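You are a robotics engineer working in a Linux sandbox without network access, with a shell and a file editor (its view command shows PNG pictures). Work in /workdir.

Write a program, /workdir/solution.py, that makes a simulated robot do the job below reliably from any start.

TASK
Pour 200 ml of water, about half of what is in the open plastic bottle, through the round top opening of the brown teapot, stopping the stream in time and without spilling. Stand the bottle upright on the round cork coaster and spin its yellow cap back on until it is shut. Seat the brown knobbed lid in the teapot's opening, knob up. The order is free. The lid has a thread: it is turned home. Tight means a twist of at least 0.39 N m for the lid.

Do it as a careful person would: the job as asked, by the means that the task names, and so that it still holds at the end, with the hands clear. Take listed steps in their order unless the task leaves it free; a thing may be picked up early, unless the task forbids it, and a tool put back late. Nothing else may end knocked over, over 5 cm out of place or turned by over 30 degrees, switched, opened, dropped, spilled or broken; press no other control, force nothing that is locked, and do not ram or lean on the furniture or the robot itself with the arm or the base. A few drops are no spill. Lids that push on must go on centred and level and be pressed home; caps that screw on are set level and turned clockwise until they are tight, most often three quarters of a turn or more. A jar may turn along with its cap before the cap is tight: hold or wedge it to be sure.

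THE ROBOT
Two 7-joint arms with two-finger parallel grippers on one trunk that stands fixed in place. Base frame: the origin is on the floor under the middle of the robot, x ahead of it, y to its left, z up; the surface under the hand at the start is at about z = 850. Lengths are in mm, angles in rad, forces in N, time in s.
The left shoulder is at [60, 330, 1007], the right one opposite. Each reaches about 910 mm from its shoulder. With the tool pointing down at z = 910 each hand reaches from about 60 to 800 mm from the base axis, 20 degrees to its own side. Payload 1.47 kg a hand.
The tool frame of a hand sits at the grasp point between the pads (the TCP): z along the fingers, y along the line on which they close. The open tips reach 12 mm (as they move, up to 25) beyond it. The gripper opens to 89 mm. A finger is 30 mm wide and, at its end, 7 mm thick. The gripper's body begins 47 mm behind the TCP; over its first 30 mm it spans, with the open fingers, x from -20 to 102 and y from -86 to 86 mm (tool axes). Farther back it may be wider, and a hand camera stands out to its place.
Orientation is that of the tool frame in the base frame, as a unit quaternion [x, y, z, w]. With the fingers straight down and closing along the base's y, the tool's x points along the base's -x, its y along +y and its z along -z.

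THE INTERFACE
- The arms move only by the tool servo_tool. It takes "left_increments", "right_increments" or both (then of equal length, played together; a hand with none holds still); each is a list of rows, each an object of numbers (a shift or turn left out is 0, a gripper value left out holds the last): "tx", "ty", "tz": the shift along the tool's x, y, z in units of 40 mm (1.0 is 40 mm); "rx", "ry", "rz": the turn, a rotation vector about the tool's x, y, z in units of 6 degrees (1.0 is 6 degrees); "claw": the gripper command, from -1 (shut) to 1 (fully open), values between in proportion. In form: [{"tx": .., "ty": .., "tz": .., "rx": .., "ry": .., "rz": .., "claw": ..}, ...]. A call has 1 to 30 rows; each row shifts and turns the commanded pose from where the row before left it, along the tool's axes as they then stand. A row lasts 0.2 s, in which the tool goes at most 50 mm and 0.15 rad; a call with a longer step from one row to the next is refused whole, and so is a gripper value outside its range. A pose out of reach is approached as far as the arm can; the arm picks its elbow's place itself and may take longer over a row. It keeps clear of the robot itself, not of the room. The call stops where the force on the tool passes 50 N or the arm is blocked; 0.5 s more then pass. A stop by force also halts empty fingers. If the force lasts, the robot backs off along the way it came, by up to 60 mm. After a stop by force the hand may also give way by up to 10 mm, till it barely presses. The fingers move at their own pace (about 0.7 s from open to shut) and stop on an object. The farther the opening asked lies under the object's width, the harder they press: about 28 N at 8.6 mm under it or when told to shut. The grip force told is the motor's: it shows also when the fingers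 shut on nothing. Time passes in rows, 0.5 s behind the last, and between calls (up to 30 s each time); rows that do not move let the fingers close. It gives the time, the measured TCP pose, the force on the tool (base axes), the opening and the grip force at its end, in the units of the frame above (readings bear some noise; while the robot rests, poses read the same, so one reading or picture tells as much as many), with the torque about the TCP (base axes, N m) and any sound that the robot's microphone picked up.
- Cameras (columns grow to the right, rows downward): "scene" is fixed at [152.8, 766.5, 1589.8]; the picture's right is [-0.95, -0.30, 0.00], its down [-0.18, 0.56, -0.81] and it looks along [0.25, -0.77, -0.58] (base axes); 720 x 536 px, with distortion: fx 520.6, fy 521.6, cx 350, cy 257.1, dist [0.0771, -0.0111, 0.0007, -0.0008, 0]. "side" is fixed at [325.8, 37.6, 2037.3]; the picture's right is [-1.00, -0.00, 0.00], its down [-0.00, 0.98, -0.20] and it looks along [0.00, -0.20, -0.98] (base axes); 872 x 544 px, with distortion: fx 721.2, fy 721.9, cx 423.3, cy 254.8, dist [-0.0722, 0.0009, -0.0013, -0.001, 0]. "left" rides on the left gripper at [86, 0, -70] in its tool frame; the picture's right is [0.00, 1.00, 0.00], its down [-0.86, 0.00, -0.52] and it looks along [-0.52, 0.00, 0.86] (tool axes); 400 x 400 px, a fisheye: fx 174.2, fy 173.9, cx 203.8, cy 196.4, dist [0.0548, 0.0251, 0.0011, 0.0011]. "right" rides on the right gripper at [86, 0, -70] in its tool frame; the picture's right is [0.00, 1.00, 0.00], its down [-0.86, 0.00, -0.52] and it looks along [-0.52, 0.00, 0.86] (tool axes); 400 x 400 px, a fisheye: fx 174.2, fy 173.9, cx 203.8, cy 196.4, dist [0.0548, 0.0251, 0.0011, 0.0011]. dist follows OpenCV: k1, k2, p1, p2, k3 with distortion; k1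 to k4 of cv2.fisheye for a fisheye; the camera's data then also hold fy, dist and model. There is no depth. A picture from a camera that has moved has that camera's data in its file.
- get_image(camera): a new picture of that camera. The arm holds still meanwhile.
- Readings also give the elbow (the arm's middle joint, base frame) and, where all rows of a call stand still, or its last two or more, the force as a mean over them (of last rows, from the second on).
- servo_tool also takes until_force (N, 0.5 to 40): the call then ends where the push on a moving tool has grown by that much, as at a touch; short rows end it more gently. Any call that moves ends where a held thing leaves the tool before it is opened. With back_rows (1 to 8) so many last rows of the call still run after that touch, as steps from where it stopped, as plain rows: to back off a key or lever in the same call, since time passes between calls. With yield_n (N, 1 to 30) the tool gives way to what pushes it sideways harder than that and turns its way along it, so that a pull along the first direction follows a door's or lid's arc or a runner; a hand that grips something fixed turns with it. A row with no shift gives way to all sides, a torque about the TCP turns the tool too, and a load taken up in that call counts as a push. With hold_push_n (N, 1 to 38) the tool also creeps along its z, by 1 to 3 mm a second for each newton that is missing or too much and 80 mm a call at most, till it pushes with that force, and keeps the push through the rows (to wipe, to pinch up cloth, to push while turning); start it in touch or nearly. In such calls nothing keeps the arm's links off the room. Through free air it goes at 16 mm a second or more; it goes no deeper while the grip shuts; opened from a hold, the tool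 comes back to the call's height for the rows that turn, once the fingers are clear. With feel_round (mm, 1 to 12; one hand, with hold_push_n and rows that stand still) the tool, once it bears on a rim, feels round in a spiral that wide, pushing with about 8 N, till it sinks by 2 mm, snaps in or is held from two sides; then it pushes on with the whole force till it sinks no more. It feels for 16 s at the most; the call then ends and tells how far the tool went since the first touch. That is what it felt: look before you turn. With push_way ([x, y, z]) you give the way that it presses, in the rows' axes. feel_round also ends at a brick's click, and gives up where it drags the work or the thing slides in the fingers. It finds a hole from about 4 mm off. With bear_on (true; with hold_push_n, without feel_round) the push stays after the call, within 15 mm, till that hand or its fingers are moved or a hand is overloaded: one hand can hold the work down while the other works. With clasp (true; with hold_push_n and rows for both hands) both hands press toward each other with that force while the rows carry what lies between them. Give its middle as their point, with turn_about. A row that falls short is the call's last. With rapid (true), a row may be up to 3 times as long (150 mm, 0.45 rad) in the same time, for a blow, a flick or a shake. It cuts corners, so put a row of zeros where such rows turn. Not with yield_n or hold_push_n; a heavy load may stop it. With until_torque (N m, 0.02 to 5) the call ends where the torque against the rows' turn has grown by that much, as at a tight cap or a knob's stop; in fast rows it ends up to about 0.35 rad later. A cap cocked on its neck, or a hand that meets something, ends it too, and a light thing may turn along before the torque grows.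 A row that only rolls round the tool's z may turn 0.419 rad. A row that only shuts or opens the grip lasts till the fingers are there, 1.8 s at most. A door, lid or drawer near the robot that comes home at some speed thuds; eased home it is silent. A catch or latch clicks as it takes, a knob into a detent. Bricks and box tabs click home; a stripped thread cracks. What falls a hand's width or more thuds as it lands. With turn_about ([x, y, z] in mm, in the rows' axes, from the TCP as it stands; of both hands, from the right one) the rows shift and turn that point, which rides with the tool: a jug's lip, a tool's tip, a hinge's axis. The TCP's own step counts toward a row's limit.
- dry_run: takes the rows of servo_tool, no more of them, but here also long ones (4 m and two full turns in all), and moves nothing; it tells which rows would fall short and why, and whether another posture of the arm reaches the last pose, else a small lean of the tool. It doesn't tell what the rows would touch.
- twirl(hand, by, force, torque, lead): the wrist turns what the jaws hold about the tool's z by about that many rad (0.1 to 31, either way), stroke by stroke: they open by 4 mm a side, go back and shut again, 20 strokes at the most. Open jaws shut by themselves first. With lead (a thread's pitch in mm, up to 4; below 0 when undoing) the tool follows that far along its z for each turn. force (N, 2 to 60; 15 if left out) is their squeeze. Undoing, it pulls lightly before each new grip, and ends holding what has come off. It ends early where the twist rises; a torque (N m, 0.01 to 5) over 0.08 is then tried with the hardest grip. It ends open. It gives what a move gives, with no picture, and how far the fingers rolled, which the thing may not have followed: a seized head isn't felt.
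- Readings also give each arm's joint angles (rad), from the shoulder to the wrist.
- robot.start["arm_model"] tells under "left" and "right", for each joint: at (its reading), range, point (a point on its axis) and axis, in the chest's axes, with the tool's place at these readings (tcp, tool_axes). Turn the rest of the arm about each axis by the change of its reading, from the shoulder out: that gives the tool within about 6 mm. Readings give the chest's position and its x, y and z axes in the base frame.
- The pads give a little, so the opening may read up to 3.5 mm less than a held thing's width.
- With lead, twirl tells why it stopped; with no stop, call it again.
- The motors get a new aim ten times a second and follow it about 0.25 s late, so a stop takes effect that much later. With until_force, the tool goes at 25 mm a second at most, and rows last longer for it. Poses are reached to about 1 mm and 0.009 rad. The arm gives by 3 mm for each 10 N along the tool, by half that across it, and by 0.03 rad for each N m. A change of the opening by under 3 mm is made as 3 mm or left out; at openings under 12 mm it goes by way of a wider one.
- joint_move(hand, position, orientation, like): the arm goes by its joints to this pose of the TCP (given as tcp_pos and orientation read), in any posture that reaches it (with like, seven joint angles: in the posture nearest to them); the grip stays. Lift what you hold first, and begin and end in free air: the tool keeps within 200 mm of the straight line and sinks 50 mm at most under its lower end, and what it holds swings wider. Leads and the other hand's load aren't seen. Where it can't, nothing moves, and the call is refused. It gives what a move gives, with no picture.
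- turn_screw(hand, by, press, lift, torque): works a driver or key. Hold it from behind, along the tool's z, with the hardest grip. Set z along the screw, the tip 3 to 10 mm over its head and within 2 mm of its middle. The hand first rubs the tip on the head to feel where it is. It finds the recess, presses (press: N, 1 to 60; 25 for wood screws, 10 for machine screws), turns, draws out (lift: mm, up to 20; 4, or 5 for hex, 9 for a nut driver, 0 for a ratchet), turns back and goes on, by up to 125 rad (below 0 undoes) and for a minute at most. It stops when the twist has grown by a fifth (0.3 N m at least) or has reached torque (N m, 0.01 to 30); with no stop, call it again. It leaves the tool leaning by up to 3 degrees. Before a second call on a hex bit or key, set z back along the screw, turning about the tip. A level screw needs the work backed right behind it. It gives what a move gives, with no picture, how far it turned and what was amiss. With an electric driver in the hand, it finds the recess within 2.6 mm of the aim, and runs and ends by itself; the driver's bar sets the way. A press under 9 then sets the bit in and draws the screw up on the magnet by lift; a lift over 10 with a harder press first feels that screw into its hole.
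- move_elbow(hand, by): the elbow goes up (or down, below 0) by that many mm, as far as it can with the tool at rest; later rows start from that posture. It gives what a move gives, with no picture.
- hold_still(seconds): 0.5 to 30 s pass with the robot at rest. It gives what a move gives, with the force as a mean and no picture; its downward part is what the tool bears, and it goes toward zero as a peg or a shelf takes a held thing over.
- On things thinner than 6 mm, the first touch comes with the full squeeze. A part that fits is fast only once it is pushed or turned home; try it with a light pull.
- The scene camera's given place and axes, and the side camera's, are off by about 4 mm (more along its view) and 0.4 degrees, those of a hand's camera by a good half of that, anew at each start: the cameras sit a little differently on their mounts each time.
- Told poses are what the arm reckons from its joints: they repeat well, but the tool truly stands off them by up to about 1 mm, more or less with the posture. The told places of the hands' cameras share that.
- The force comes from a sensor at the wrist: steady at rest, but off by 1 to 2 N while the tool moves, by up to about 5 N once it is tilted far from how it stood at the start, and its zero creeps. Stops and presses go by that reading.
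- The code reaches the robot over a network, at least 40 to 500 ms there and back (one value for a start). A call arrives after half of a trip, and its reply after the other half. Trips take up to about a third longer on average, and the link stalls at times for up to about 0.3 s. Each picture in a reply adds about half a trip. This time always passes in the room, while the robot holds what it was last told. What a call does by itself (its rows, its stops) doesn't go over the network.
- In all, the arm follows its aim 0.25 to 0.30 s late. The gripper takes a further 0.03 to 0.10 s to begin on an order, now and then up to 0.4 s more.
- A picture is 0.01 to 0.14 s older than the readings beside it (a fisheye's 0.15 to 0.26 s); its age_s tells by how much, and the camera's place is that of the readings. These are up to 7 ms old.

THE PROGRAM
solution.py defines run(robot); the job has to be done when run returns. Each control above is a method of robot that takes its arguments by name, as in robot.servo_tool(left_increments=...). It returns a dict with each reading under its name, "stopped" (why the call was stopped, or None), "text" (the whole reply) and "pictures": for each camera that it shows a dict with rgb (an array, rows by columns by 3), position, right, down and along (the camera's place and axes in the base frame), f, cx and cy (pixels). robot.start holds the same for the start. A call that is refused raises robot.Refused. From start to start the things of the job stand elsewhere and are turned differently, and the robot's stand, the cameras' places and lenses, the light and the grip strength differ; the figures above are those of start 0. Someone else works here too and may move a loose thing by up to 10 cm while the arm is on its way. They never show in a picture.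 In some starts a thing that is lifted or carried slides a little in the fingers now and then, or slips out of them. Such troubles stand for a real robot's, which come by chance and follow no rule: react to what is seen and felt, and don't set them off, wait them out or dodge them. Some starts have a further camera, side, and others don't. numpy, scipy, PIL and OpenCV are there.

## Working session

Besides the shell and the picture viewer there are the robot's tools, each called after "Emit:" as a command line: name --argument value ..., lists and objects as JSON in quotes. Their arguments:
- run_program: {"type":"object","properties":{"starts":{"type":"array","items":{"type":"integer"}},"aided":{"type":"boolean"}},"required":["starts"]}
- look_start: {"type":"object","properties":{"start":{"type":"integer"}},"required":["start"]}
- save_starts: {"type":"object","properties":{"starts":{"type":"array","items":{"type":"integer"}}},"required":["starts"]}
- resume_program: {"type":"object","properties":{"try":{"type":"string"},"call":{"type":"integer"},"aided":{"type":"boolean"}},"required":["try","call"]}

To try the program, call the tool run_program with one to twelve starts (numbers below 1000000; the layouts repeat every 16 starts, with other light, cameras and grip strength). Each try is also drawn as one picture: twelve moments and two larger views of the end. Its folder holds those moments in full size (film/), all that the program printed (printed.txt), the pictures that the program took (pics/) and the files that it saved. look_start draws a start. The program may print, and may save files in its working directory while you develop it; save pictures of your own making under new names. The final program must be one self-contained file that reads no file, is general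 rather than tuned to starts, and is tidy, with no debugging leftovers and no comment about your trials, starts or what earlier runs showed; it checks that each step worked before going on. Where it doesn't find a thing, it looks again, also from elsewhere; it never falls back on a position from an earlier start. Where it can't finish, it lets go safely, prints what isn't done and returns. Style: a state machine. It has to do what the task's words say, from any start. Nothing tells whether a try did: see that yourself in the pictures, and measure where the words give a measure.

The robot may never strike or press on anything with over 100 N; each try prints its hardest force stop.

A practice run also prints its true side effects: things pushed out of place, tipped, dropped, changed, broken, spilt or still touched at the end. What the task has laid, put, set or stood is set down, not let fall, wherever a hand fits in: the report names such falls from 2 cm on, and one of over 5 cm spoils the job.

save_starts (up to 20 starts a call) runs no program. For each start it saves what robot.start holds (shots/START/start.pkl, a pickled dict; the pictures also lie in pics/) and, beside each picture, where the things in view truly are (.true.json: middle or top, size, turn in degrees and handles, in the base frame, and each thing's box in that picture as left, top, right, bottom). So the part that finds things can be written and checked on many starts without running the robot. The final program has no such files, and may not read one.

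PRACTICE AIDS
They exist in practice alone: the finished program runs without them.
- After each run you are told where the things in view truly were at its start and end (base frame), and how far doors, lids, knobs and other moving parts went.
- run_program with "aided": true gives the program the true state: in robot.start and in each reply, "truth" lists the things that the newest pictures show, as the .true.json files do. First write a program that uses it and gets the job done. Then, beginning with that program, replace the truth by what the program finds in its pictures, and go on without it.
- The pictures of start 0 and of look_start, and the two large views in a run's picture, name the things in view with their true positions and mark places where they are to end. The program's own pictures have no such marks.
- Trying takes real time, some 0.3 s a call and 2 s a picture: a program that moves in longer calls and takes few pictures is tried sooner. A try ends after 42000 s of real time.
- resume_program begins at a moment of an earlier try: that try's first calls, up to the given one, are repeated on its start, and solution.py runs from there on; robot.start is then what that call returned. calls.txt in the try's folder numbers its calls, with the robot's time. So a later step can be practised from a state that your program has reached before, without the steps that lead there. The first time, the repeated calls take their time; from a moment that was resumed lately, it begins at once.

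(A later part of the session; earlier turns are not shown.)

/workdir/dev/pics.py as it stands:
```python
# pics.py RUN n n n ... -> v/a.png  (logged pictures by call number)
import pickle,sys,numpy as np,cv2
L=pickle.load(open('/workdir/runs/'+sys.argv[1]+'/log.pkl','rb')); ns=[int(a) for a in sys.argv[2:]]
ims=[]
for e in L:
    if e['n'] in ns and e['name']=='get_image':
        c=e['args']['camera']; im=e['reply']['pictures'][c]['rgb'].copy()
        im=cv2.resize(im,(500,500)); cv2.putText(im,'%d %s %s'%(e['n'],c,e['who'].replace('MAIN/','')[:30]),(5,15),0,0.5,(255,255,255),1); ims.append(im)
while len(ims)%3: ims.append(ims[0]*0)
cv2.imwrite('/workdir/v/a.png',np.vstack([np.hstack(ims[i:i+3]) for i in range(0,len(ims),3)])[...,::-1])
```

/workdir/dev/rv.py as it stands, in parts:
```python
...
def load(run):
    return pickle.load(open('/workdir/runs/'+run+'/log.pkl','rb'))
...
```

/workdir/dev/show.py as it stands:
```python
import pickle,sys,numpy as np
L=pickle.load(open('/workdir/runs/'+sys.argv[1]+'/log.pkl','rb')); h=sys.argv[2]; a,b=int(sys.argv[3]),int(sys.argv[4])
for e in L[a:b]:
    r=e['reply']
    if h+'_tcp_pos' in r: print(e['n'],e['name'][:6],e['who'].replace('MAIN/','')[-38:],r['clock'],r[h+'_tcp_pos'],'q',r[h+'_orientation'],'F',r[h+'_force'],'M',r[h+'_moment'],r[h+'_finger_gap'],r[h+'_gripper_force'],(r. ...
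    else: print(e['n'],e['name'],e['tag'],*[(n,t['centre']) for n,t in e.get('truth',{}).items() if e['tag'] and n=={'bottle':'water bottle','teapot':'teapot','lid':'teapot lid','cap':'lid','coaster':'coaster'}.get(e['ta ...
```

```bash
cd /workdir && ls runs/025_start210 runs/025_start210/film | head -40; cat runs/025_start210/printed.txt; ls shots/114 shots/114/pics 2>/dev/null; python3 - <<'E'
import json,glob
for s in (114,130):
  for f in glob.glob('/workdir/shots/%d/pics/*scene*.true.json'%s)+glob.glob('/workdir/shots/%d/*scene*.true.json'%s):
    d=json.load(open(f))
    for t in (d if isinstance(d,list) else d.get('things',d)): print(s,{k:v for k,v in t.items() if k!='box'})
E
```

```text
runs/025_start210:
calls.txt
film
film.png
fits.txt
log.pkl
pics
printed.txt
solution.py

runs/025_start210/film:
00_0s.png
01_23s.png
02_54s.png
03_76s.png
04_99s.png
05_125s.png
06_165s.png
07_204s.png
08_254s.png
09_319s.png
10_399s.png
11_486s.png
poured about 202 ml
at {'teapot': [425.0, -190.0], 'bottle': [343.0, 434.0], 'lid': [202.0, -33.0], 'coaster': [344.0, 433.0], 'cap': [279.0, -0.0]} spout 190 rolled [6.999, 4.538] t 486
shots/114:
pics
start.pkl

shots/114/pics:
000_left.json
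000_left.png
000_left.true.json
000_right.json
000_right.png
000_right.true.json
000_scene.json
000_scene.png
000_scene.true.json
000_side.json
000_side.png
000_side.true.json
114 {'name': 'water bottle', 'centre': [256.0, 122.0, 956.0], 'size': [64.0, 64.0, 213.0], 'yaw': -62.0, 'tilt': 0, 'foot_top_z': [850.0, 1063.0]}
114 {'name': 'teapot', 'centre': [421.0, -190.0, 909.0], 'size': [253.0, 140.0, 119.0], 'yaw': 13.0, 'tilt': 0, 'foot_top_z': [850.0, 969.0], 'handles': [[539.0, -163.0, 918.0]]}
114 {'name': 'coaster', 'centre': [346.0, 436.0, 853.0], 'size': [100.0, 100.0, 6.0], 'yaw': 30.0, 'tilt': 0, 'foot_top_z': [850.0, 856.0]}
114 {'name': 'teapot lid', 'centre': [201.0, -32.0, 870.0], 'size': [86.0, 86.0, 40.0], 'yaw': 174.0, 'tilt': 0, 'foot_top_z': [850.0, 890.0], 'handles': [[201.0, -32.0, 886.0]]}
114 {'name': 'lid', 'centre': [280.0, 0.0, 856.0], 'size': [32.0, 32.0, 13.0], 'yaw': -90.0, 'tilt': 0, 'foot_top_z': [850.0, 863.0]}
114 {'name': 'stapled receipt bundle', 'centre': [341.0, -380.0, 865.0], 'size': [81.0, 128.0, 23.0], 'yaw': -95.0, 'tilt': 0, 'foot_top_z': [854.0, 877.0]}
130 {'name': 'water bottle', 'centre': [256.0, 122.0, 956.0], 'size': [64.0, 64.0, 213.0], 'yaw': -62.0, 'tilt': 0, 'foot_top_z': [850.0, 1063.0]}
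130 {'name': 'teapot', 'centre': [421.0, -190.0, 909.0], 'size': [253.0, 140.0, 119.0], 'yaw': 13.0, 'tilt': 0, 'foot_top_z': [850.0, 969.0], 'handles': [[539.0, -163.0, 918.0]]}
130 {'name': 'coaster', 'centre': [346.0, 436.0, 853.0], 'size': [100.0, 100.0, 6.0], 'yaw': 30.0, 'tilt': 0, 'foot_top_z': [850.0, 856.0]}
130 {'name': 'teapot lid', 'centre': [201.0, -32.0, 870.0], 'size': [86.0, 86.0, 40.0], 'yaw': 174.0, 'tilt': 0, 'foot_top_z': [850.0, 890.0], 'handles': [[201.0, -32.0, 886.0]]}
130 {'name': 'rubber stamp', 'centre': [480.0, 150.0, 889.0], 'size': [62.0, 32.0, 78.0], 'yaw': -80.0, 'tilt': 0, 'foot_top_z': [850.0, 928.0], 'handles': [[480.0, 150.0, 911.0]]}
130 {'name': 'lid', 'centre': [280.0, 0.0, 856.0], 'size': [32.0, 32.0, 13.0], 'yaw': -90.0, 'tilt': 0, 'foot_top_z': [850.0, 863.0]}
130 {'name': 'ink pad', 'centre': [530.0, 300.0, 858.0], 'size': [110.0, 144.0, 16.0], 'yaw': -90.0, 'tilt': 0, 'foot_top_z': [850.0, 866.0]}
130 {'name': 'binder clip', 'centre': [600.0, 120.0, 858.0], 'size': [32.0, 53.0, 17.0], 'yaw': -60.0, 'tilt': 0, 'foot_top_z': [850.0, 867.0]}
```

View /workdir/runs/025_start210/film/03_76s.png

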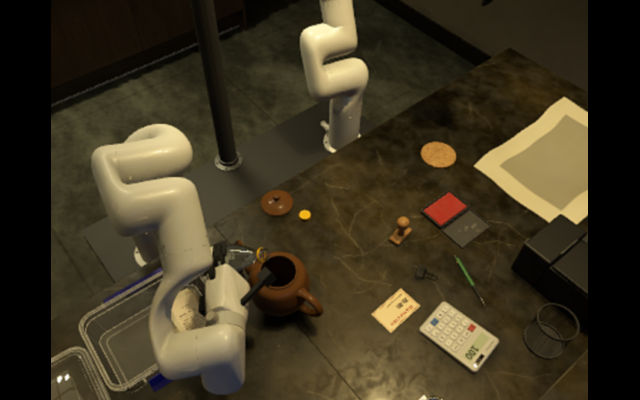

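```bash
cd /workdir && ls runs/025_start210/pics | head; python3 dev/pics.py 025_start210 2 4 6 32 35 57; python3 - <<'E'
import pickle
L=pickle.load(open('/workdir/runs/025_start210/log.pkl','rb'))
print([e['n'] for e in L if e['name']=='get_image'][:20]); print(L[0]['reply']['pictures'].keys())
E
```

```text
000_left.json
000_left.png
000_right.json
000_right.png
000_scene.json
000_scene.png
000_side.json
000_side.png
001_left.json
001_left.png
[1, 2, 4, 8, 10, 15, 17, 19, 21, 23, 26, 29, 32, 35, 57, 64, 71, 78, 85, 92]
dict_keys(['scene', 'right', 'left', 'side'])
```

```bash
cd /workdir && python3 - <<'E'
import pickle,cv2,numpy as np
L=pickle.load(open('/workdir/runs/025_start210/log.pkl','rb'))
P=L[0]['reply']['pictures']
def proj(p,pts):
    R=np.array([p['right'],p['down'],p['along']]); c=(np.array(pts,float)-p['position'])@R.T
    K=np.array([[p['f'],0,p['cx']],[0,p['fy'],p['cy']],[0,0,1]])
    return cv2.projectPoints(c,np.zeros(3),np.zeros(3),K,np.array(p['dist']))[0][:,0]
ims=[]
for n in ('side','scene'):
    im=cv2.resize(P[n]['rgb'],None,fx=1.6,fy=1.6); im=(255*(im/255.)**.6).astype(np.uint8)
    for z in (850,930):
        u=proj(P[n],[[282,-322,z]])[0]*1.6; cv2.circle(im,(int(u[0]),int(u[1])),3,(255,0,0) if z>900 else (0,255,0),-1)
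    ims.append(im)
w=max(i.shape[1] for i in ims)
cv2.imwrite('v/a.png',np.vstack([np.pad(i,((0,0),(0,w-i.shape[1]),(0,0))) for i in ims])[...,::-1])
E
```

```text
(no output)
```

View /workdir/v/a.png

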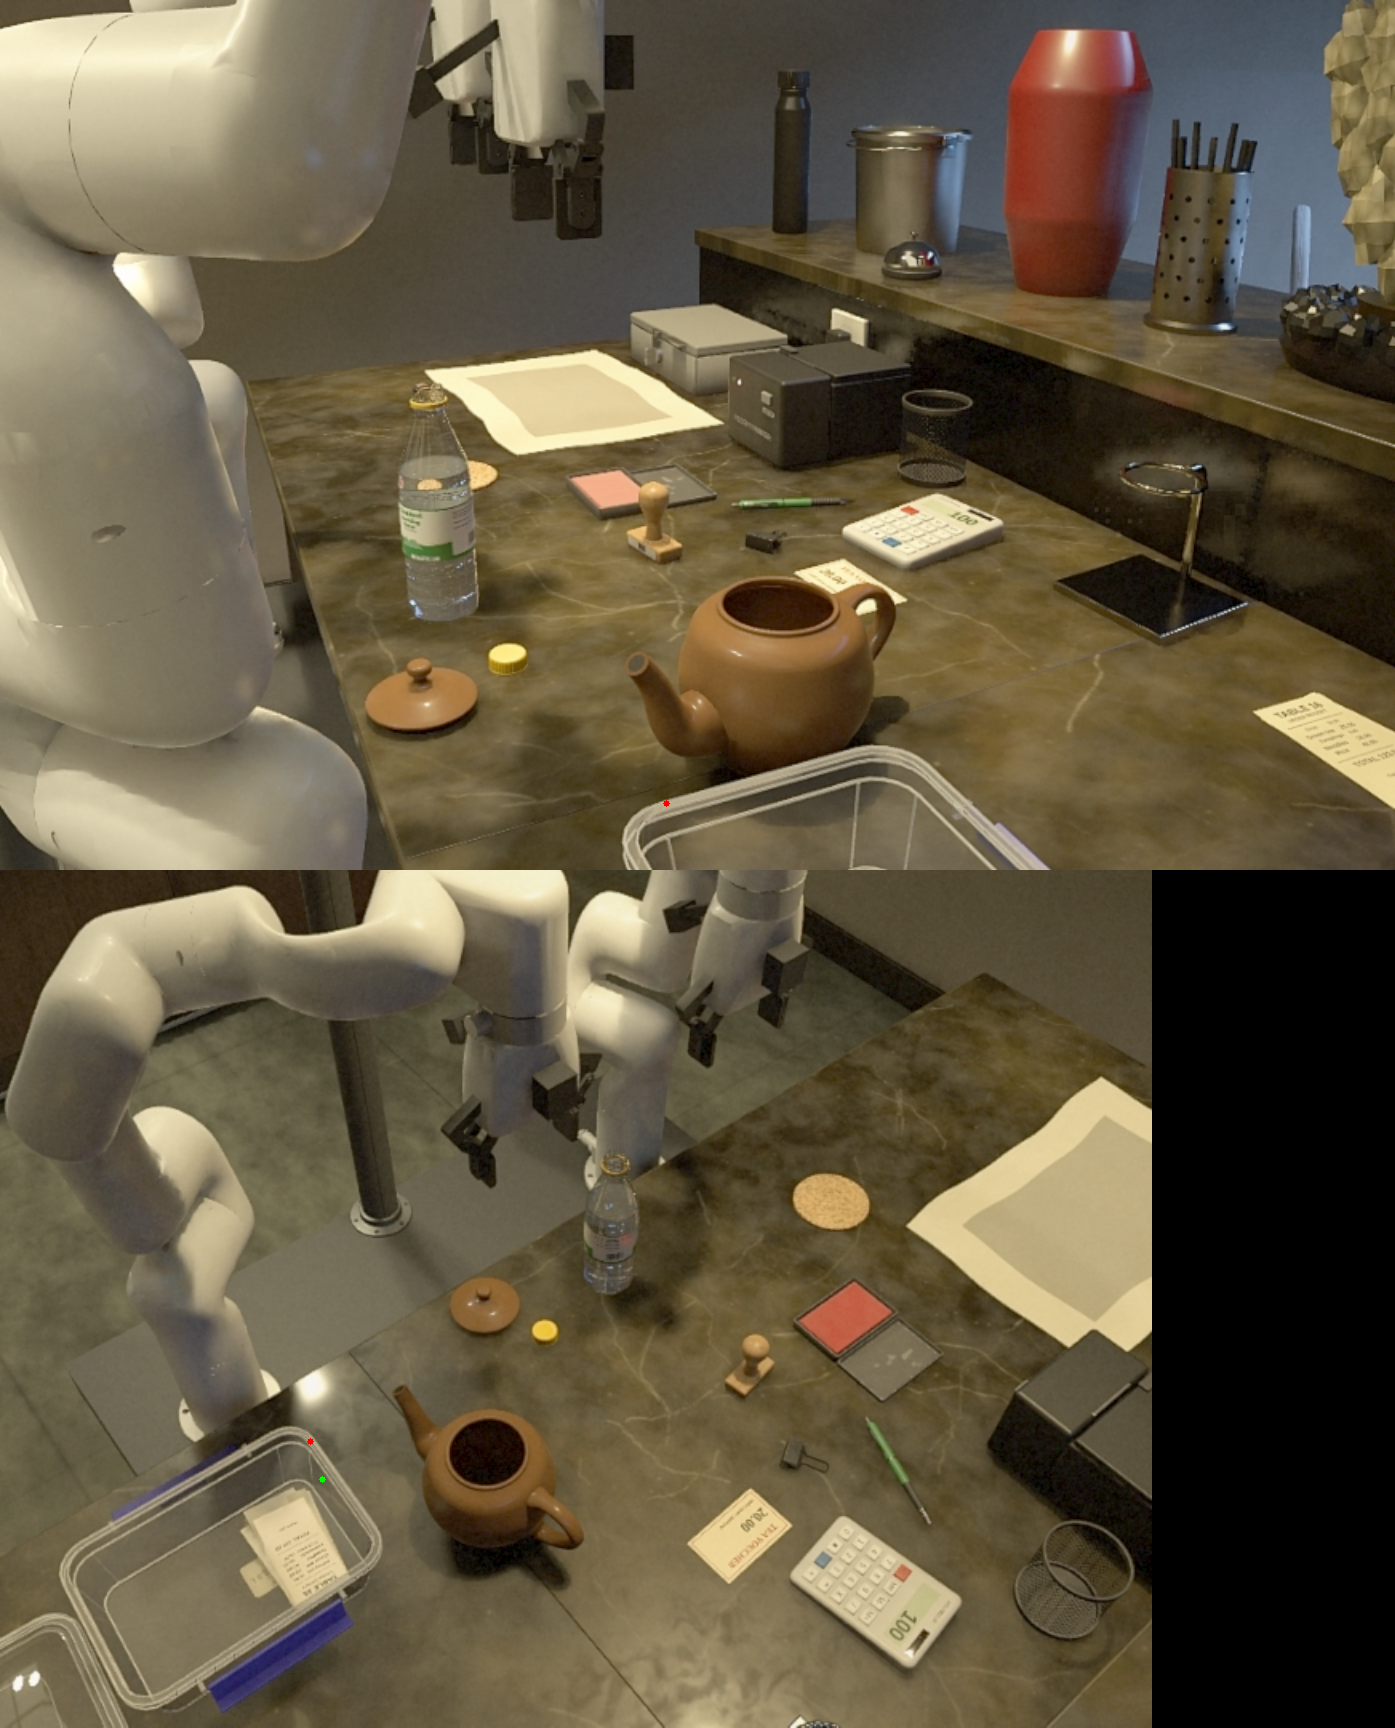

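```bash
cd /workdir && python3 - <<'E'
import pickle,glob,numpy as np
for f in sorted(glob.glob('runs/02[0-5]_*/log.pkl')):
    L=pickle.load(open(f,'rb'))
    W=[e for e in L if e['name']=='hold_still' and 'dose' in e['who']]
    if not W: continue
    S=[e for e in W if 'stream' in e['who']]
    l=np.array([-e['reply']['right_mean force'][2] for e in W])
    pre=[e for e in L if e['n']<W[0]['n'] and e['name']=='servo_tool'][-3]['reply']['right_force'][2]
    print(f[5:-8],'z',S[-1]['reply']['right_tcp_pos'][2] if S else None,'max jump %.2f'%np.abs(np.diff(l)).max(),'first vs free %.2f'%(l[0]+pre))
E
python3 dev/show.py 025_start208 right 88 125 | cut -c1-200; grep -n "coaster" runs/025_start208/fits.txt
```

```text
023_start10 z 1006.1 max jump 0.35 first vs free 0.19
023_start11 z 1005.0 max jump 0.28 first vs free 0.03
023_start12 z 1004.4 max jump 0.46 first vs free -0.24
023_start13 z 1004.8 max jump 0.41 first vs free 0.02
023_start14 z 1005.5 max jump 0.68 first vs free -0.69
023_start15 z 1006.4 max jump 0.37 first vs free 0.33
023_start7 z 1006.0 max jump 0.39 first vs free -0.09
023_start9 z 1004.8 max jump 0.33 first vs free -0.10
024_start1 z 1073.7 max jump 0.32 first vs free 0.12
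024_start10 z 1075.3 max jump 0.39 first vs free 0.21
024_start12 z 1074.6 max jump 0.53 first vs free 0.00
024_start13 z 1075.4 max jump 0.32 first vs free -0.23
024_start14 z 1075.6 max jump 0.48 first vs free 0.44
024_start15 z 1075.1 max jump 0.33 first vs free 0.10
024_start2 z 1073.9 max jump 0.34 first vs free -0.07
024_start3 z 1074.2 max jump 0.34 first vs free 0.67
024_start5 z 1074.9 max jump 0.63 first vs free 0.30
024_start6 z 1075.5 max jump 0.34 first vs free 0.14
024_start7 z 1075.6 max jump 0.52 first vs free 0.48
024_start9 z 1073.3 max jump 0.42 first vs free -0.02
025_start208 z 1016.6 max jump 0.28 first vs free 0.05
025_start209 z 1005.4 max jump 0.25 first vs free 0.15
025_start210 z 1018.1 max jump 11.64 first vs free -4.32
025_start212 z 1006.3 max jump 0.62 first vs free -0.06
025_start213 z 1005.7 max jump 0.30 first vs free 0.02
025_start214 z 1015.7 max jump 0.30 first vs free -0.06
025_start215 z 1005.5 max jump 0.68 first vs free -0.31
025_start216 z 1005.3 max jump 0.37 first vs free 0.06
025_start218 z 1016.2 max jump 0.41 first vs free 0.00
025_start219 z 1005.0 max jump 0.56 first vs free -0.02
025_start220 z 1016.2 max jump 0.45 first vs free -0.46
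025_start221 z 1016.7 max jump 0.32 first vs free 0.39
88 servo_ pour/dose/stream/tip 135.1 [574.0, -163.9, 1017.1] q [0.619, -0.346, 0.364, -0.604] F [-0.4, 0.1, -2.1] M [-0.08, 0.03, -0.07] 58.0 15.9  
89 hold_s pour/dose/stream/weigh 136.5 [573.9, -163.7, 1016.6] q [0.619, -0.346, 0.364, -0.604] F [-0.2, 0.2, -2.0] M [-0.08, 0.03, -0.06] 58.0 16.0  
90 servo_ pour/dose/stream/tip 138.7 [575.6, -168.7, 1022.4] q [0.685, -0.216, 0.476, -0.507] F [-0.4, 0.2, -1.9] M [-0.13, 0.03, -0.1] 58.4 15.7  
91 servo_ pour/dose/weigh_at_rest/tip 139.7 [575.7, -169.0, 1024.2] q [0.691, -0.21, 0.479, -0.5] F [-0.3, -0.1, -2.2] M [-0.12, 0.0, -0.03] 58.4 15.7  
92 hold_s pour/dose/weigh_at_rest/weigh 141.2 [575.8, -169.0, 1024.7] q [0.69, -0.21, 0.479, -0.5] F [-0.2, 0.1, -2.1] M [-0.13, 0.01, -0.06] 58.4 16.1  
93 servo_ pour/dose/weigh_at_rest/tip 142.2 [575.6, -169.2, 1023.2] q [0.688, -0.213, 0.478, -0.502] F [-0.2, -0.1, -2.0] M [-0.13, 0.03, -0.03] 58.4 16.1  
94 hold_s pour/dose/weigh_at_rest/weigh 143.6 [575.6, -169.1, 1023.4] q [0.688, -0.213, 0.478, -0.502] F [-0.3, 0.0, -2.0] M [-0.13, 0.02, -0.05] 58.4 16.1  
95 servo_ pour/dose/weigh_at_rest/tip 144.7 [575.7, -169.3, 1023.8] q [0.69, -0.208, 0.477, -0.503] F [-0.2, -0.1, -1.9] M [-0.13, 0.03, -0.04] 58.4 16.1  
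96 hold_s pour/dose/weigh_at_rest/weigh 146.1 [575.7, -169.3, 1023.8] q [0.69, -0.208, 0.477, -0.503] F [-0.2, 0.0, -2.0] M [-0.13, 0.02, -0.06] 58.4 16.1  
97 servo_ pour/dose/weigh_at_rest/tip 147.3 [576.3, -168.4, 1023.1] q [0.687, -0.214, 0.477, -0.505] F [-0.3, 0.1, -2.0] M [-0.13, 0.02, -0.06] 58.4 15.6  
98 hold_s pour/dose/weigh_at_rest/weigh 148.7 [576.2, -168.5, 1023.1] q [0.687, -0.214, 0.477, -0.505] F [-0.2, 0.0, -1.9] M [-0.13, 0.03, -0.05] 58.4 16.2  
99 servo_ pour/dose/weigh_at_rest/tip 149.7 [575.4, -169.3, 1024.8] q [0.691, -0.21, 0.479, -0.499] F [-0.4, 0.1, -2.0] M [-0.12, 0.01, -0.07] 58.4 16.3  
100 hold_s pour/dose/weigh_at_rest/weigh 151.1 [575.5, -169.2, 1024.9] q [0.691, -0.21, 0.479, -0.499] F [-0.4, 0.1, -2.0] M [-0.13, 0.02, -0.07] 58.4 15.9  
101 servo_ pour/dose/weigh_at_rest/tip 152.1 [576.2, -168.6, 1023.5] q [0.686, -0.216, 0.477, -0.506] F [-0.3, 0.1, -1.9] M [-0.13, 0.02, -0.06] 58.4 16.0  
102 hold_s pour/dose/weigh_at_rest/weigh 153.5 [576.2, -168.4, 1023.2] q [0.686, -0.216, 0.477, -0.506] F [-0.4, 0.0, -2.1] M [-0.12, 0.01, -0.06] 58.4 16.6  
103 servo_ pour/dose/weigh_at_rest/tip 154.6 [576.2, -169.5, 1024.3] q [0.69, -0.209, 0.476, -0.503] F [-0.3, 0.1, -2.1] M [-0.12, 0.0, -0.06] 58.4 16.3  
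104 hold_s pour/dose/weigh_at_rest/weigh 155.9 [576.2, -169.4, 1024.5] q [0.69, -0.208, 0.477, -0.503] F [-0.3, -0.1, -2.0] M [-0.12, 0.01, -0.04] 58.4 15.9  
105 servo_ pour/dose/weigh_at_rest/tip 157.1 [575.4, -168.6, 1023.0] q [0.687, -0.214, 0.477, -0.505] F [-0.3, 0.1, -1.9] M [-0.14, 0.03, -0.05] 58.4 15.6  
106 hold_s pour/dose/weigh_at_rest/weigh 158.5 [575.4, -168.6, 1022.7] q [0.687, -0.214, 0.477, -0.504] F [-0.3, -0.1, -1.9] M [-0.14, 0.03, -0.03] 58.4 15.7  
107 servo_ pour/move 160.6 [575.8, -168.1, 1113.4] q [0.706, -0.163, 0.512, -0.461] F [-0.1, 0.0, -2.2] M [-0.11, 0.0, -0.03] 58.4 16.2  
108 servo_ pour/move 163.9 [575.7, -168.8, 1112.3] q [0.72, 0.157, 0.659, -0.15] F [-0.2, 0.3, -1.8] M [-0.04, 0.09, -0.07] 58.0 15.6  
109 servo_ stand_bottle/carry_bottle/move 168.8 [374.4, 257.1, 1110.6] q [0.448, 0.588, 0.41, -0.534] F [-1.0, -0.4, -2.0] M [-0.06, -0.01, -0.17] 58.0 15.6  
110 get_image 
111 get_image 
112 servo_ stand_bottle/lower_bottle/move 172.4 [374.2, 258.2, 993.1] q [0.451, 0.582, 0.413, -0.536] F [-1.0, -0.2, -2.1] M [-0.04, 0.0, -0.17] 58.0 15.2  
113 get_image 
114 servo_ stand_bottle/lower_bottle/touch_down 178.2 [374.1, 257.1, 966.1] q [0.449, 0.584, 0.41, -0.537] F [-1.0, -0.3, 0.0] M [-0.06, -0.01, -0.15] 58.0 15.8 stopped in row 22 (right hand): the for
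115 servo_ stand_bottle/lower_bottle/let_go/jaws 179.8 [374.1, 257.1, 966.1] q [0.448, 0.585, 0.41, -0.538] F [-1.1, 0.0, 0.0] M [-0.01, 0.0, -0.17] 88.8 0.0  
116 servo_ stand_bottle/lower_bottle/let_go/move 181.8 [392.6, 188.4, 966.0] q [0.447, 0.584, 0.414, -0.537] F [-0.9, -0.2, 0.1] M [-0.03, 0.0, -0.15] 88.8 0.1  
117 get_image 
118 servo_ stand_bottle/check_standing/rise/move 183.9 [391.4, 190.6, 991.5] q [0.45, 0.584, 0.411, -0.537] F [-1.2, -0.2, 0.1] M [0.0, 0.0, -0.19] 88.8 0.1  
119 servo_ stand_bottle/check_standing/rise/move 186.2 [391.5, 189.4, 1190.0] q [0.447, 0.586, 0.411, -0.536] F [-0.9, -0.3, 0.1] M [-0.03, -0.01, -0.16] 88.8 0.0  
120 servo_ take_lid/pinch/jaws 187.5 [391.4, 189.5, 1189.5] q [0.447, 0.586, 0.411, -0.536] F [-0.9, -0.2, 0.0] M [-0.01, 0.01, -0.15] 60.0 0.1  
121 joint_ take_lid/pinch/swing_to/swing 191.8 [414.4, -123.8, 1190.4] q [0.259, 0.966, 0.001, -0.001] F [-0.5, 0.4, -0.2] M [-0.06, -0.07, 0.0] 60.0 0.0  
122 servo_ take_lid/pinch/centre_on/move 194.3 [414.0, -123.6, 969.8] q [0.258, 0.966, -0.002, 0.002] F [-0.5, 0.1, 0.3] M [-0.01, -0.06, 0.0] 60.0 0.0  
123 get_image 
124 servo_ take_lid/pinch/centre_on/move 201.3 [415.4, -124.1, 970.0] q [0.965, -0.26, 0.001, -0.003] F [-0.5, 0.0, 0.2] M [0.0, -0.06, 0.0] 60.0 0.0  
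4:4 search 3 views coaster [372.8, 262.2] 1.0 0.52
23:111 stand_bottle coaster [375.8, 269.2, 850.0] 0.8 7.6
25:117 stand_bottle/check_standing coaster under the bottle [376.7, 264.0, 850.0] 0.7 4.3
46:220 check_cap/check_standing coaster under the bottle [376.7, 264.0, 850.0] 0.6 4.3
```

```bash
cd /workdir && cat runs/025_start208/fits.txt | cut -c1-130; echo; python3 dev/show.py 025_start208 right 20 29 | cut -c1-200;  python3 dev/show.py 025_start208 right 172 222 | grep -v "left\b" | cut -c1-180
```

```text
4 search 3 views teapot [620.8, -264.8] 1.0 0.25
4 search 3 views bottle [277.3, -23.9] 1.0 0.64
4 search 3 views lid [414.4, -123.6] 1.0 0.32
4 search 3 views coaster [372.8, 262.2] 1.0 0.52
4 search 3 views cap [325.2, -103.5] 1.0 0.18
8 study_teapot/centre_on teapot [627.8, -265.2, 850.0] 0.72 7.0
10 study_teapot/centre_on teapot [623.4, -262.2, 850.0] 0.66 3.7
10 study_teapot/<genexpr>/spout_votes teapot [627.8, -265.4, 850.0] 0.72 2.8
10 study_teapot/<genexpr>/spout_votes teapot [623.4, -262.4, 850.0] 0.66 2.6
15 take_bottle/grasp_bottle ring from aslant [276.6, -21.1, 850.0] 0.52 2.9
17 take_bottle/grasp_bottle ring from aslant [280.4, -22.2, 850.0] 0.74 3.9
19 take_bottle/grasp_bottle ring from the side [280.2, -24.4, 847.0] 0.83 2.2
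21 take_bottle/grasp_bottle ring from the side [280.9, -25.2, 847.0] 0.78 3.1
23 take_bottle/grasp_bottle ring from the side [279.8, -22.0, 847.0] 0.72 0.4
32 pour teapot [631.7, -261.9, 850.0] 0.64 6.4
35 pour side of the teapot [629.5, -261.5, 850.0] 0.42 4.5
56 pour/dose/stream side of the teapot [626.0, -260.6, 850.0] 0.39 3.1
62 pour/dose/stream side of the teapot [625.1, -259.7, 850.0] 0.38 4.0
68 pour/dose/stream side of the teapot [623.0, -260.6, 850.0] 0.37 4.0
74 pour/dose/stream side of the teapot [623.4, -260.2, 850.0] 0.35 4.1
80 pour/dose/stream side of the teapot [624.3, -262.4, 850.0] 0.34 1.9
87 pour/dose/stream side of the teapot [622.1, -261.5, 850.0] 0.34 4.1
111 stand_bottle coaster [375.8, 269.2, 850.0] 0.8 7.6
117 stand_bottle/check_standing ring from the side [371.5, 266.9, 853.7] 0.81 4.9
117 stand_bottle/check_standing coaster under the bottle [376.7, 264.0, 850.0] 0.7 4.3
123 take_lid/pinch/centre_on lid [416.6, -125.1, 850.0] 0.83 2.7
125 take_lid/pinch/centre_on lid [418.1, -129.3, 850.0] 0.82 6.8
127 take_lid/pinch lid [418.5, -129.4, 850.0] 0.81 2.5
131 take_lid/pinch lid [418.5, -129.4, 850.0] 0.79 2.5
138 seat_lid/hold_over/centre_on teapot [619.0, -262.8, 850.0] 0.7 6.6
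140 seat_lid/hold_over/centre_on teapot [626.0, -265.9, 850.0] 0.7 2.2
145 seat_lid side of the teapot [627.3, -266.5, 850.0] 0.63 5.3
162 take_cap/pinch/centre_on cap [326.1, -104.7, 850.0] 0.95 1.6
164 take_cap/pinch/centre_on cap [332.3, -96.3, 850.0] 0.93 10.2
166 take_cap/pinch cap [332.3, -99.2, 850.0] 0.89 3.4
172 take_cap/pinch cap [331.4, -99.9, 850.0] 0.86 2.3
180 steady_bottle/grasp_bottle ring from aslant [368.9, 276.7, 856.0] 0.67 15.0
182 steady_bottle/grasp_bottle ring from aslant [369.7, 275.8, 856.0] 0.78 1.2
184 steady_bottle/grasp_bottle ring from the side [370.3, 275.6, 853.0] 0.83 0.6
186 steady_bottle/grasp_bottle ring from the side [371.3, 273.2, 853.0] 0.81 3.1
188 steady_bottle/grasp_bottle ring from the side [369.3, 277.3, 853.2] 0.74 1.5
193 set_cap/hold_over/centre_on ring from above [368.0, 282.9, 856.0] 0.36 7.2
195 set_cap/hold_over/centre_on ring from above [370.0, 271.6, 856.0] 0.53 4.4
219 check_cap/shows cap on the bottle [368.3, 280.5, 853.0] 0.9 3.3
220 check_cap/check_standing cap on the bottle [368.5, 281.5, 853.0] 0.9 4.3
220 check_cap/check_standing coaster under the bottle [376.7, 264.0, 850.0] 0.6 4.3

20 servo_ take_bottle/grasp_bottle/move 43.0 [289.8, -60.1, 959.0] q [0.472, 0.617, 0.384, -0.499] F [-0.6, -0.1, -0.1] M [0.0, -0.01, -0.11] 88.8 0.0  
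21 get_image 
22 servo_ take_bottle/grasp_bottle/move 45.3 [281.9, -27.6, 958.9] q [0.475, 0.615, 0.381, -0.502] F [-0.9, -0.2, -0.1] M [0.01, -0.02, -0.14] 88.8 0.0  
23 get_image 
24 servo_ take_bottle/grasp_bottle/move 47.3 [281.2, -27.6, 959.0] q [0.472, 0.617, 0.384, -0.498] F [-0.8, 0.0, -0.3] M [0.03, 0.0, -0.13] 88.8 0.1  
25 servo_ take_bottle/grasp_bottle/grip/jaws 49.3 [281.2, -28.1, 959.2] q [0.473, 0.616, 0.385, -0.499] F [-1.0, -0.7, -0.3] M [0.06, 0.02, -0.13] 58.0 15.2  
26 get_image 
27 servo_ take_bottle/move 51.6 [280.8, -27.0, 970.8] q [0.473, 0.618, 0.383, -0.499] F [-0.8, -0.2, -4.5] M [0.01, -0.01, -0.13] 58.0 14.8  
28 servo_ take_bottle/move 54.2 [281.6, -26.7, 1113.5] q [0.473, 0.617, 0.382, -0.499] F [-1.0, -0.3, -4.4] M [0.0, -0.03, -0.18] 58.0 14.6  
172 get_image 
173 servo_ take_cap/pinch/grip/jaws 304.9 [261.7, -519.5, 1289.3] q [-0.499, 0.866, 0.0, 0.001] F [-0.1, 0.1, 0.1] M [0.0, -0.02, 0.0] 60.0 0.1  
174 servo_ take_cap/pinch/move 306.5 [261.8, -519.5, 1289.3] q [-0.499, 0.866, 0.0, 0.001] F [-0.1, 0.0, 0.0] M [0.01, -0.01, 0.0] 60.0 0.0  
175 servo_ steady_bottle/perch/rise/move 308.0 [261.8, -519.5, 1289.3] q [-0.499, 0.866, 0.0, 0.001] F [0.0, 0.0, 0.0] M [0.01, -0.01, 0.0] 60.0 0.0  
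176 servo_ steady_bottle/perch/rise/move 310.5 [261.7, -519.5, 1289.3] q [-0.499, 0.866, 0.0, 0.001] F [0.0, -0.1, 0.1] M [0.02, 0.0, 0.0] 60.0 0.1  
177 servo_ steady_bottle/perch/move 314.7 [261.8, -519.4, 1289.3] q [-0.499, 0.866, 0.0, 0.001] F [-0.2, 0.0, 0.1] M [-0.01, -0.03, 0.01] 60.0 0.0  
178 servo_ steady_bottle/grasp_bottle/jaws 316.9 [260.1, -519.5, 1290.4] q [-0.499, 0.866, 0.0, 0.001] F [-0.1, 0.1, -0.1] M [-0.01, -0.02, 0.0] 88.8 0.0  
179 joint_ ady_bottle/grasp_bottle/swing_to/swing 322.2 [427.6, 167.6, 1170.5] q [0.388, 0.672, 0.316, -0.545] F [-1.3, -0.2, 0.1] M [-0.02, -0.04, -0.18] 88.8 0.0  
180 get_image 
181 servo_ steady_bottle/grasp_bottle/move 325.2 [416.1, 193.7, 1064.2] q [0.389, 0.672, 0.316, -0.545] F [-1.0, -0.1, 0.3] M [-0.04, -0.04, -0.14] 88.8 0.1  
182 get_image 
183 servo_ steady_bottle/grasp_bottle/move 328.1 [406.8, 210.1, 965.5] q [0.388, 0.674, 0.31, -0.548] F [-1.2, -0.3, 0.5] M [-0.06, -0.07, -0.18] 88.8 0.1  
184 get_image 
185 servo_ steady_bottle/grasp_bottle/move 330.4 [390.2, 241.6, 964.3] q [0.389, 0.675, 0.315, -0.542] F [-1.6, -0.4, 0.1] M [-0.01, -0.05, -0.23] 88.8 0.1  
186 get_image 
187 servo_ steady_bottle/grasp_bottle/move 332.8 [372.3, 272.0, 964.8] q [0.389, 0.672, 0.316, -0.545] F [-0.8, -0.3, 0.1] M [-0.01, -0.03, -0.14] 88.8 0.0  
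188 get_image 
189 servo_ steady_bottle/grasp_bottle/move 334.7 [372.6, 271.6, 964.8] q [0.388, 0.673, 0.315, -0.545] F [-0.8, -0.3, 0.1] M [-0.01, -0.03, -0.13] 88.8 0.0  
190 servo_ steady_bottle/grasp_bottle/grip/jaws 336.8 [372.9, 271.1, 965.5] q [0.389, 0.672, 0.316, -0.545] F [-1.2, -0.5, 0.5] M [-0.03, -0.04, -0.14] 57.2 14.9  
191 servo_ set_cap/hold_over/move 339.4 [372.9, 271.2, 965.5] q [0.388, 0.672, 0.317, -0.546] F [-1.3, -0.3, 0.3] M [-0.03, -0.06, -0.16] 57.2 14.8  
192 servo_ set_cap/hold_over/centre_on/move 340.9 [372.9, 271.2, 965.5] q [0.388, 0.672, 0.317, -0.546] F [-1.2, -0.5, 0.4] M [-0.04, -0.06, -0.16] 57.2 15.2  
193 get_image 
194 servo_ set_cap/hold_over/centre_on/move 348.0 [373.0, 271.2, 965.5] q [0.388, 0.673, 0.316, -0.545] F [-1.1, -0.7, 0.3] M [-0.02, -0.05, -0.16] 57.2 14.8  
195 get_image 
196 servo_ set_cap/hold_over/move 349.8 [372.9, 271.2, 965.5] q [0.388, 0.672, 0.316, -0.545] F [-1.0, -0.3, 0.2] M [0.01, -0.04, -0.16] 57.2 14.4  
197 servo_ set_cap/hold_over/settle/move 351.1 [372.9, 271.2, 965.5] q [0.388, 0.673, 0.316, -0.545] F [-1.0, -0.5, 0.1] M [0.0, -0.04, -0.16] 57.2 14.5  
198 servo_ set_cap/hold_over/settle/move 352.3 [372.9, 271.2, 965.5] q [0.388, 0.673, 0.316, -0.545] F [-1.0, -0.5, 0.1] M [0.0, -0.03, -0.15] 57.2 14.6  
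199 servo_ set_cap/hold_over/settle/move 353.4 [372.9, 271.2, 965.5] q [0.388, 0.673, 0.316, -0.545] F [-1.0, -0.5, 0.2] M [-0.03, -0.03, -0.15] 57.2 14.7  
200 servo_ set_cap/hold_over/settle/move 354.5 [372.9, 271.2, 965.5] q [0.388, 0.673, 0.316, -0.545] F [-1.1, -0.6, 0.3] M [-0.03, -0.04, -0.15] 57.2 14.5  
202 servo_ set_cap/cap_is_caught 359.6 [373.7, 269.0, 965.7] q [0.387, 0.671, 0.318, -0.546] F [-1.8, -4.5, 1.2] M [0.13, -0.04, -0.12] 57.2 14.2  
203 servo_ set_cap/cap_is_caught 360.7 [372.7, 270.6, 965.6] q [0.389, 0.672, 0.316, -0.545] F [-1.3, -0.3, 0.6] M [-0.11, 0.0, -0.12] 56.8 14.0  
204 servo_ set_cap/cap_is_caught 362.0 [372.3, 272.2, 965.6] q [0.39, 0.673, 0.314, -0.544] F [-0.8, 4.1, 0.9] M [-0.31, -0.04, -0.18] 57.2 14.1  
205 servo_ set_cap/cap_is_caught 363.1 [372.8, 270.7, 965.0] q [0.388, 0.671, 0.316, -0.546] F [-1.5, 0.7, 0.2] M [0.03, 0.03, -0.15] 56.8 13.8  
206 servo_ set_cap/jaws 364.4 [372.8, 270.6, 965.0] q [0.387, 0.672, 0.316, -0.547] F [-1.4, 0.3, 0.2] M [0.06, 0.01, -0.14] 56.8 13.9  
207 servo_ set_cap/settle/move 365.7 [372.9, 270.5, 965.0] q [0.387, 0.672, 0.316, -0.547] F [-1.4, 0.2, 0.3] M [0.02, 0.0, -0.14] 56.8 14.0  
208 servo_ set_cap/settle/move 366.7 [372.8, 270.5, 965.0] q [0.388, 0.672, 0.316, -0.546] F [-1.3, -0.4, 0.4] M [-0.02, 0.0, -0.15] 56.8 14.1  
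209 servo_ set_cap/settle/move 367.9 [372.9, 270.5, 965.0] q [0.388, 0.672, 0.316, -0.546] F [-1.3, -0.2, 0.4] M [-0.02, -0.01, -0.15] 56.8 13.7  
210 servo_ set_cap/settle/move 369.1 [372.9, 270.5, 965.0] q [0.388, 0.672, 0.316, -0.546] F [-1.1, -0.2, 0.4] M [0.01, -0.01, -0.13] 56.8 13.5  
211 twirl turn_cap/work 396.2 [372.9, 270.5, 964.9] q [0.388, 0.672, 0.316, -0.545] F [-1.0, 0.0, 0.4] M [-0.07, -0.05, -0.13] 56.8 13.4 the twist at the wrist rose to the torque a
212 servo_ turn_cap/let_go/jaws 397.6 [372.9, 270.5, 964.9] q [0.388, 0.672, 0.316, -0.545] F [-0.9, 0.1, 0.3] M [-0.06, -0.05, -0.11] 56.8 12.9  
213 servo_ turn_cap/let_go/move 399.5 [372.9, 270.5, 964.9] q [0.388, 0.673, 0.315, -0.545] F [-0.9, -0.1, 0.3] M [-0.07, -0.08, -0.13] 56.8 14.0  
214 servo_ turn_cap/park/perch/rise/move 400.8 [372.9, 270.4, 964.9] q [0.388, 0.672, 0.316, -0.545] F [-0.9, -0.2, 0.2] M [-0.07, -0.05, -0.12] 56.8 14.0  
215 servo_ turn_cap/park/perch/rise/move 402.3 [372.9, 270.5, 964.9] q [0.388, 0.672, 0.316, -0.545] F [-0.9, 0.1, 0.3] M [-0.04, -0.04, -0.12] 56.8 13.8  
216 joint_ turn_cap/park/perch/swing_to/swing 406.3 [372.9, 270.5, 964.9] q [0.388, 0.672, 0.316, -0.545] F [-0.8, -0.1, 0.3] M [-0.04, -0.05, -0.13] 56.8 13.6  
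217 servo_ turn_cap/let_go/jaws 407.9 [373.0, 270.5, 964.9] q [0.388, 0.672, 0.316, -0.545] F [-1.0, -0.1, 0.1] M [-0.02, -0.04, -0.14] 88.4 0.0  
218 servo_ turn_cap/let_go/move 410.1 [407.5, 211.4, 965.3] q [0.388, 0.673, 0.316, -0.545] F [-1.2, 0.2, 0.2] M [-0.04, -0.05, -0.14] 88.4 0.1  
219 get_image 
220 get_image 
221 servo_ check_cap/check_standing/rise/move 412.5 [407.7, 211.2, 989.7] q [0.389, 0.673, 0.316, -0.545] F [-1.0, 0.1, 0.3] M [-0.04, -0.05, -0.11] 88.4 0.0  
```

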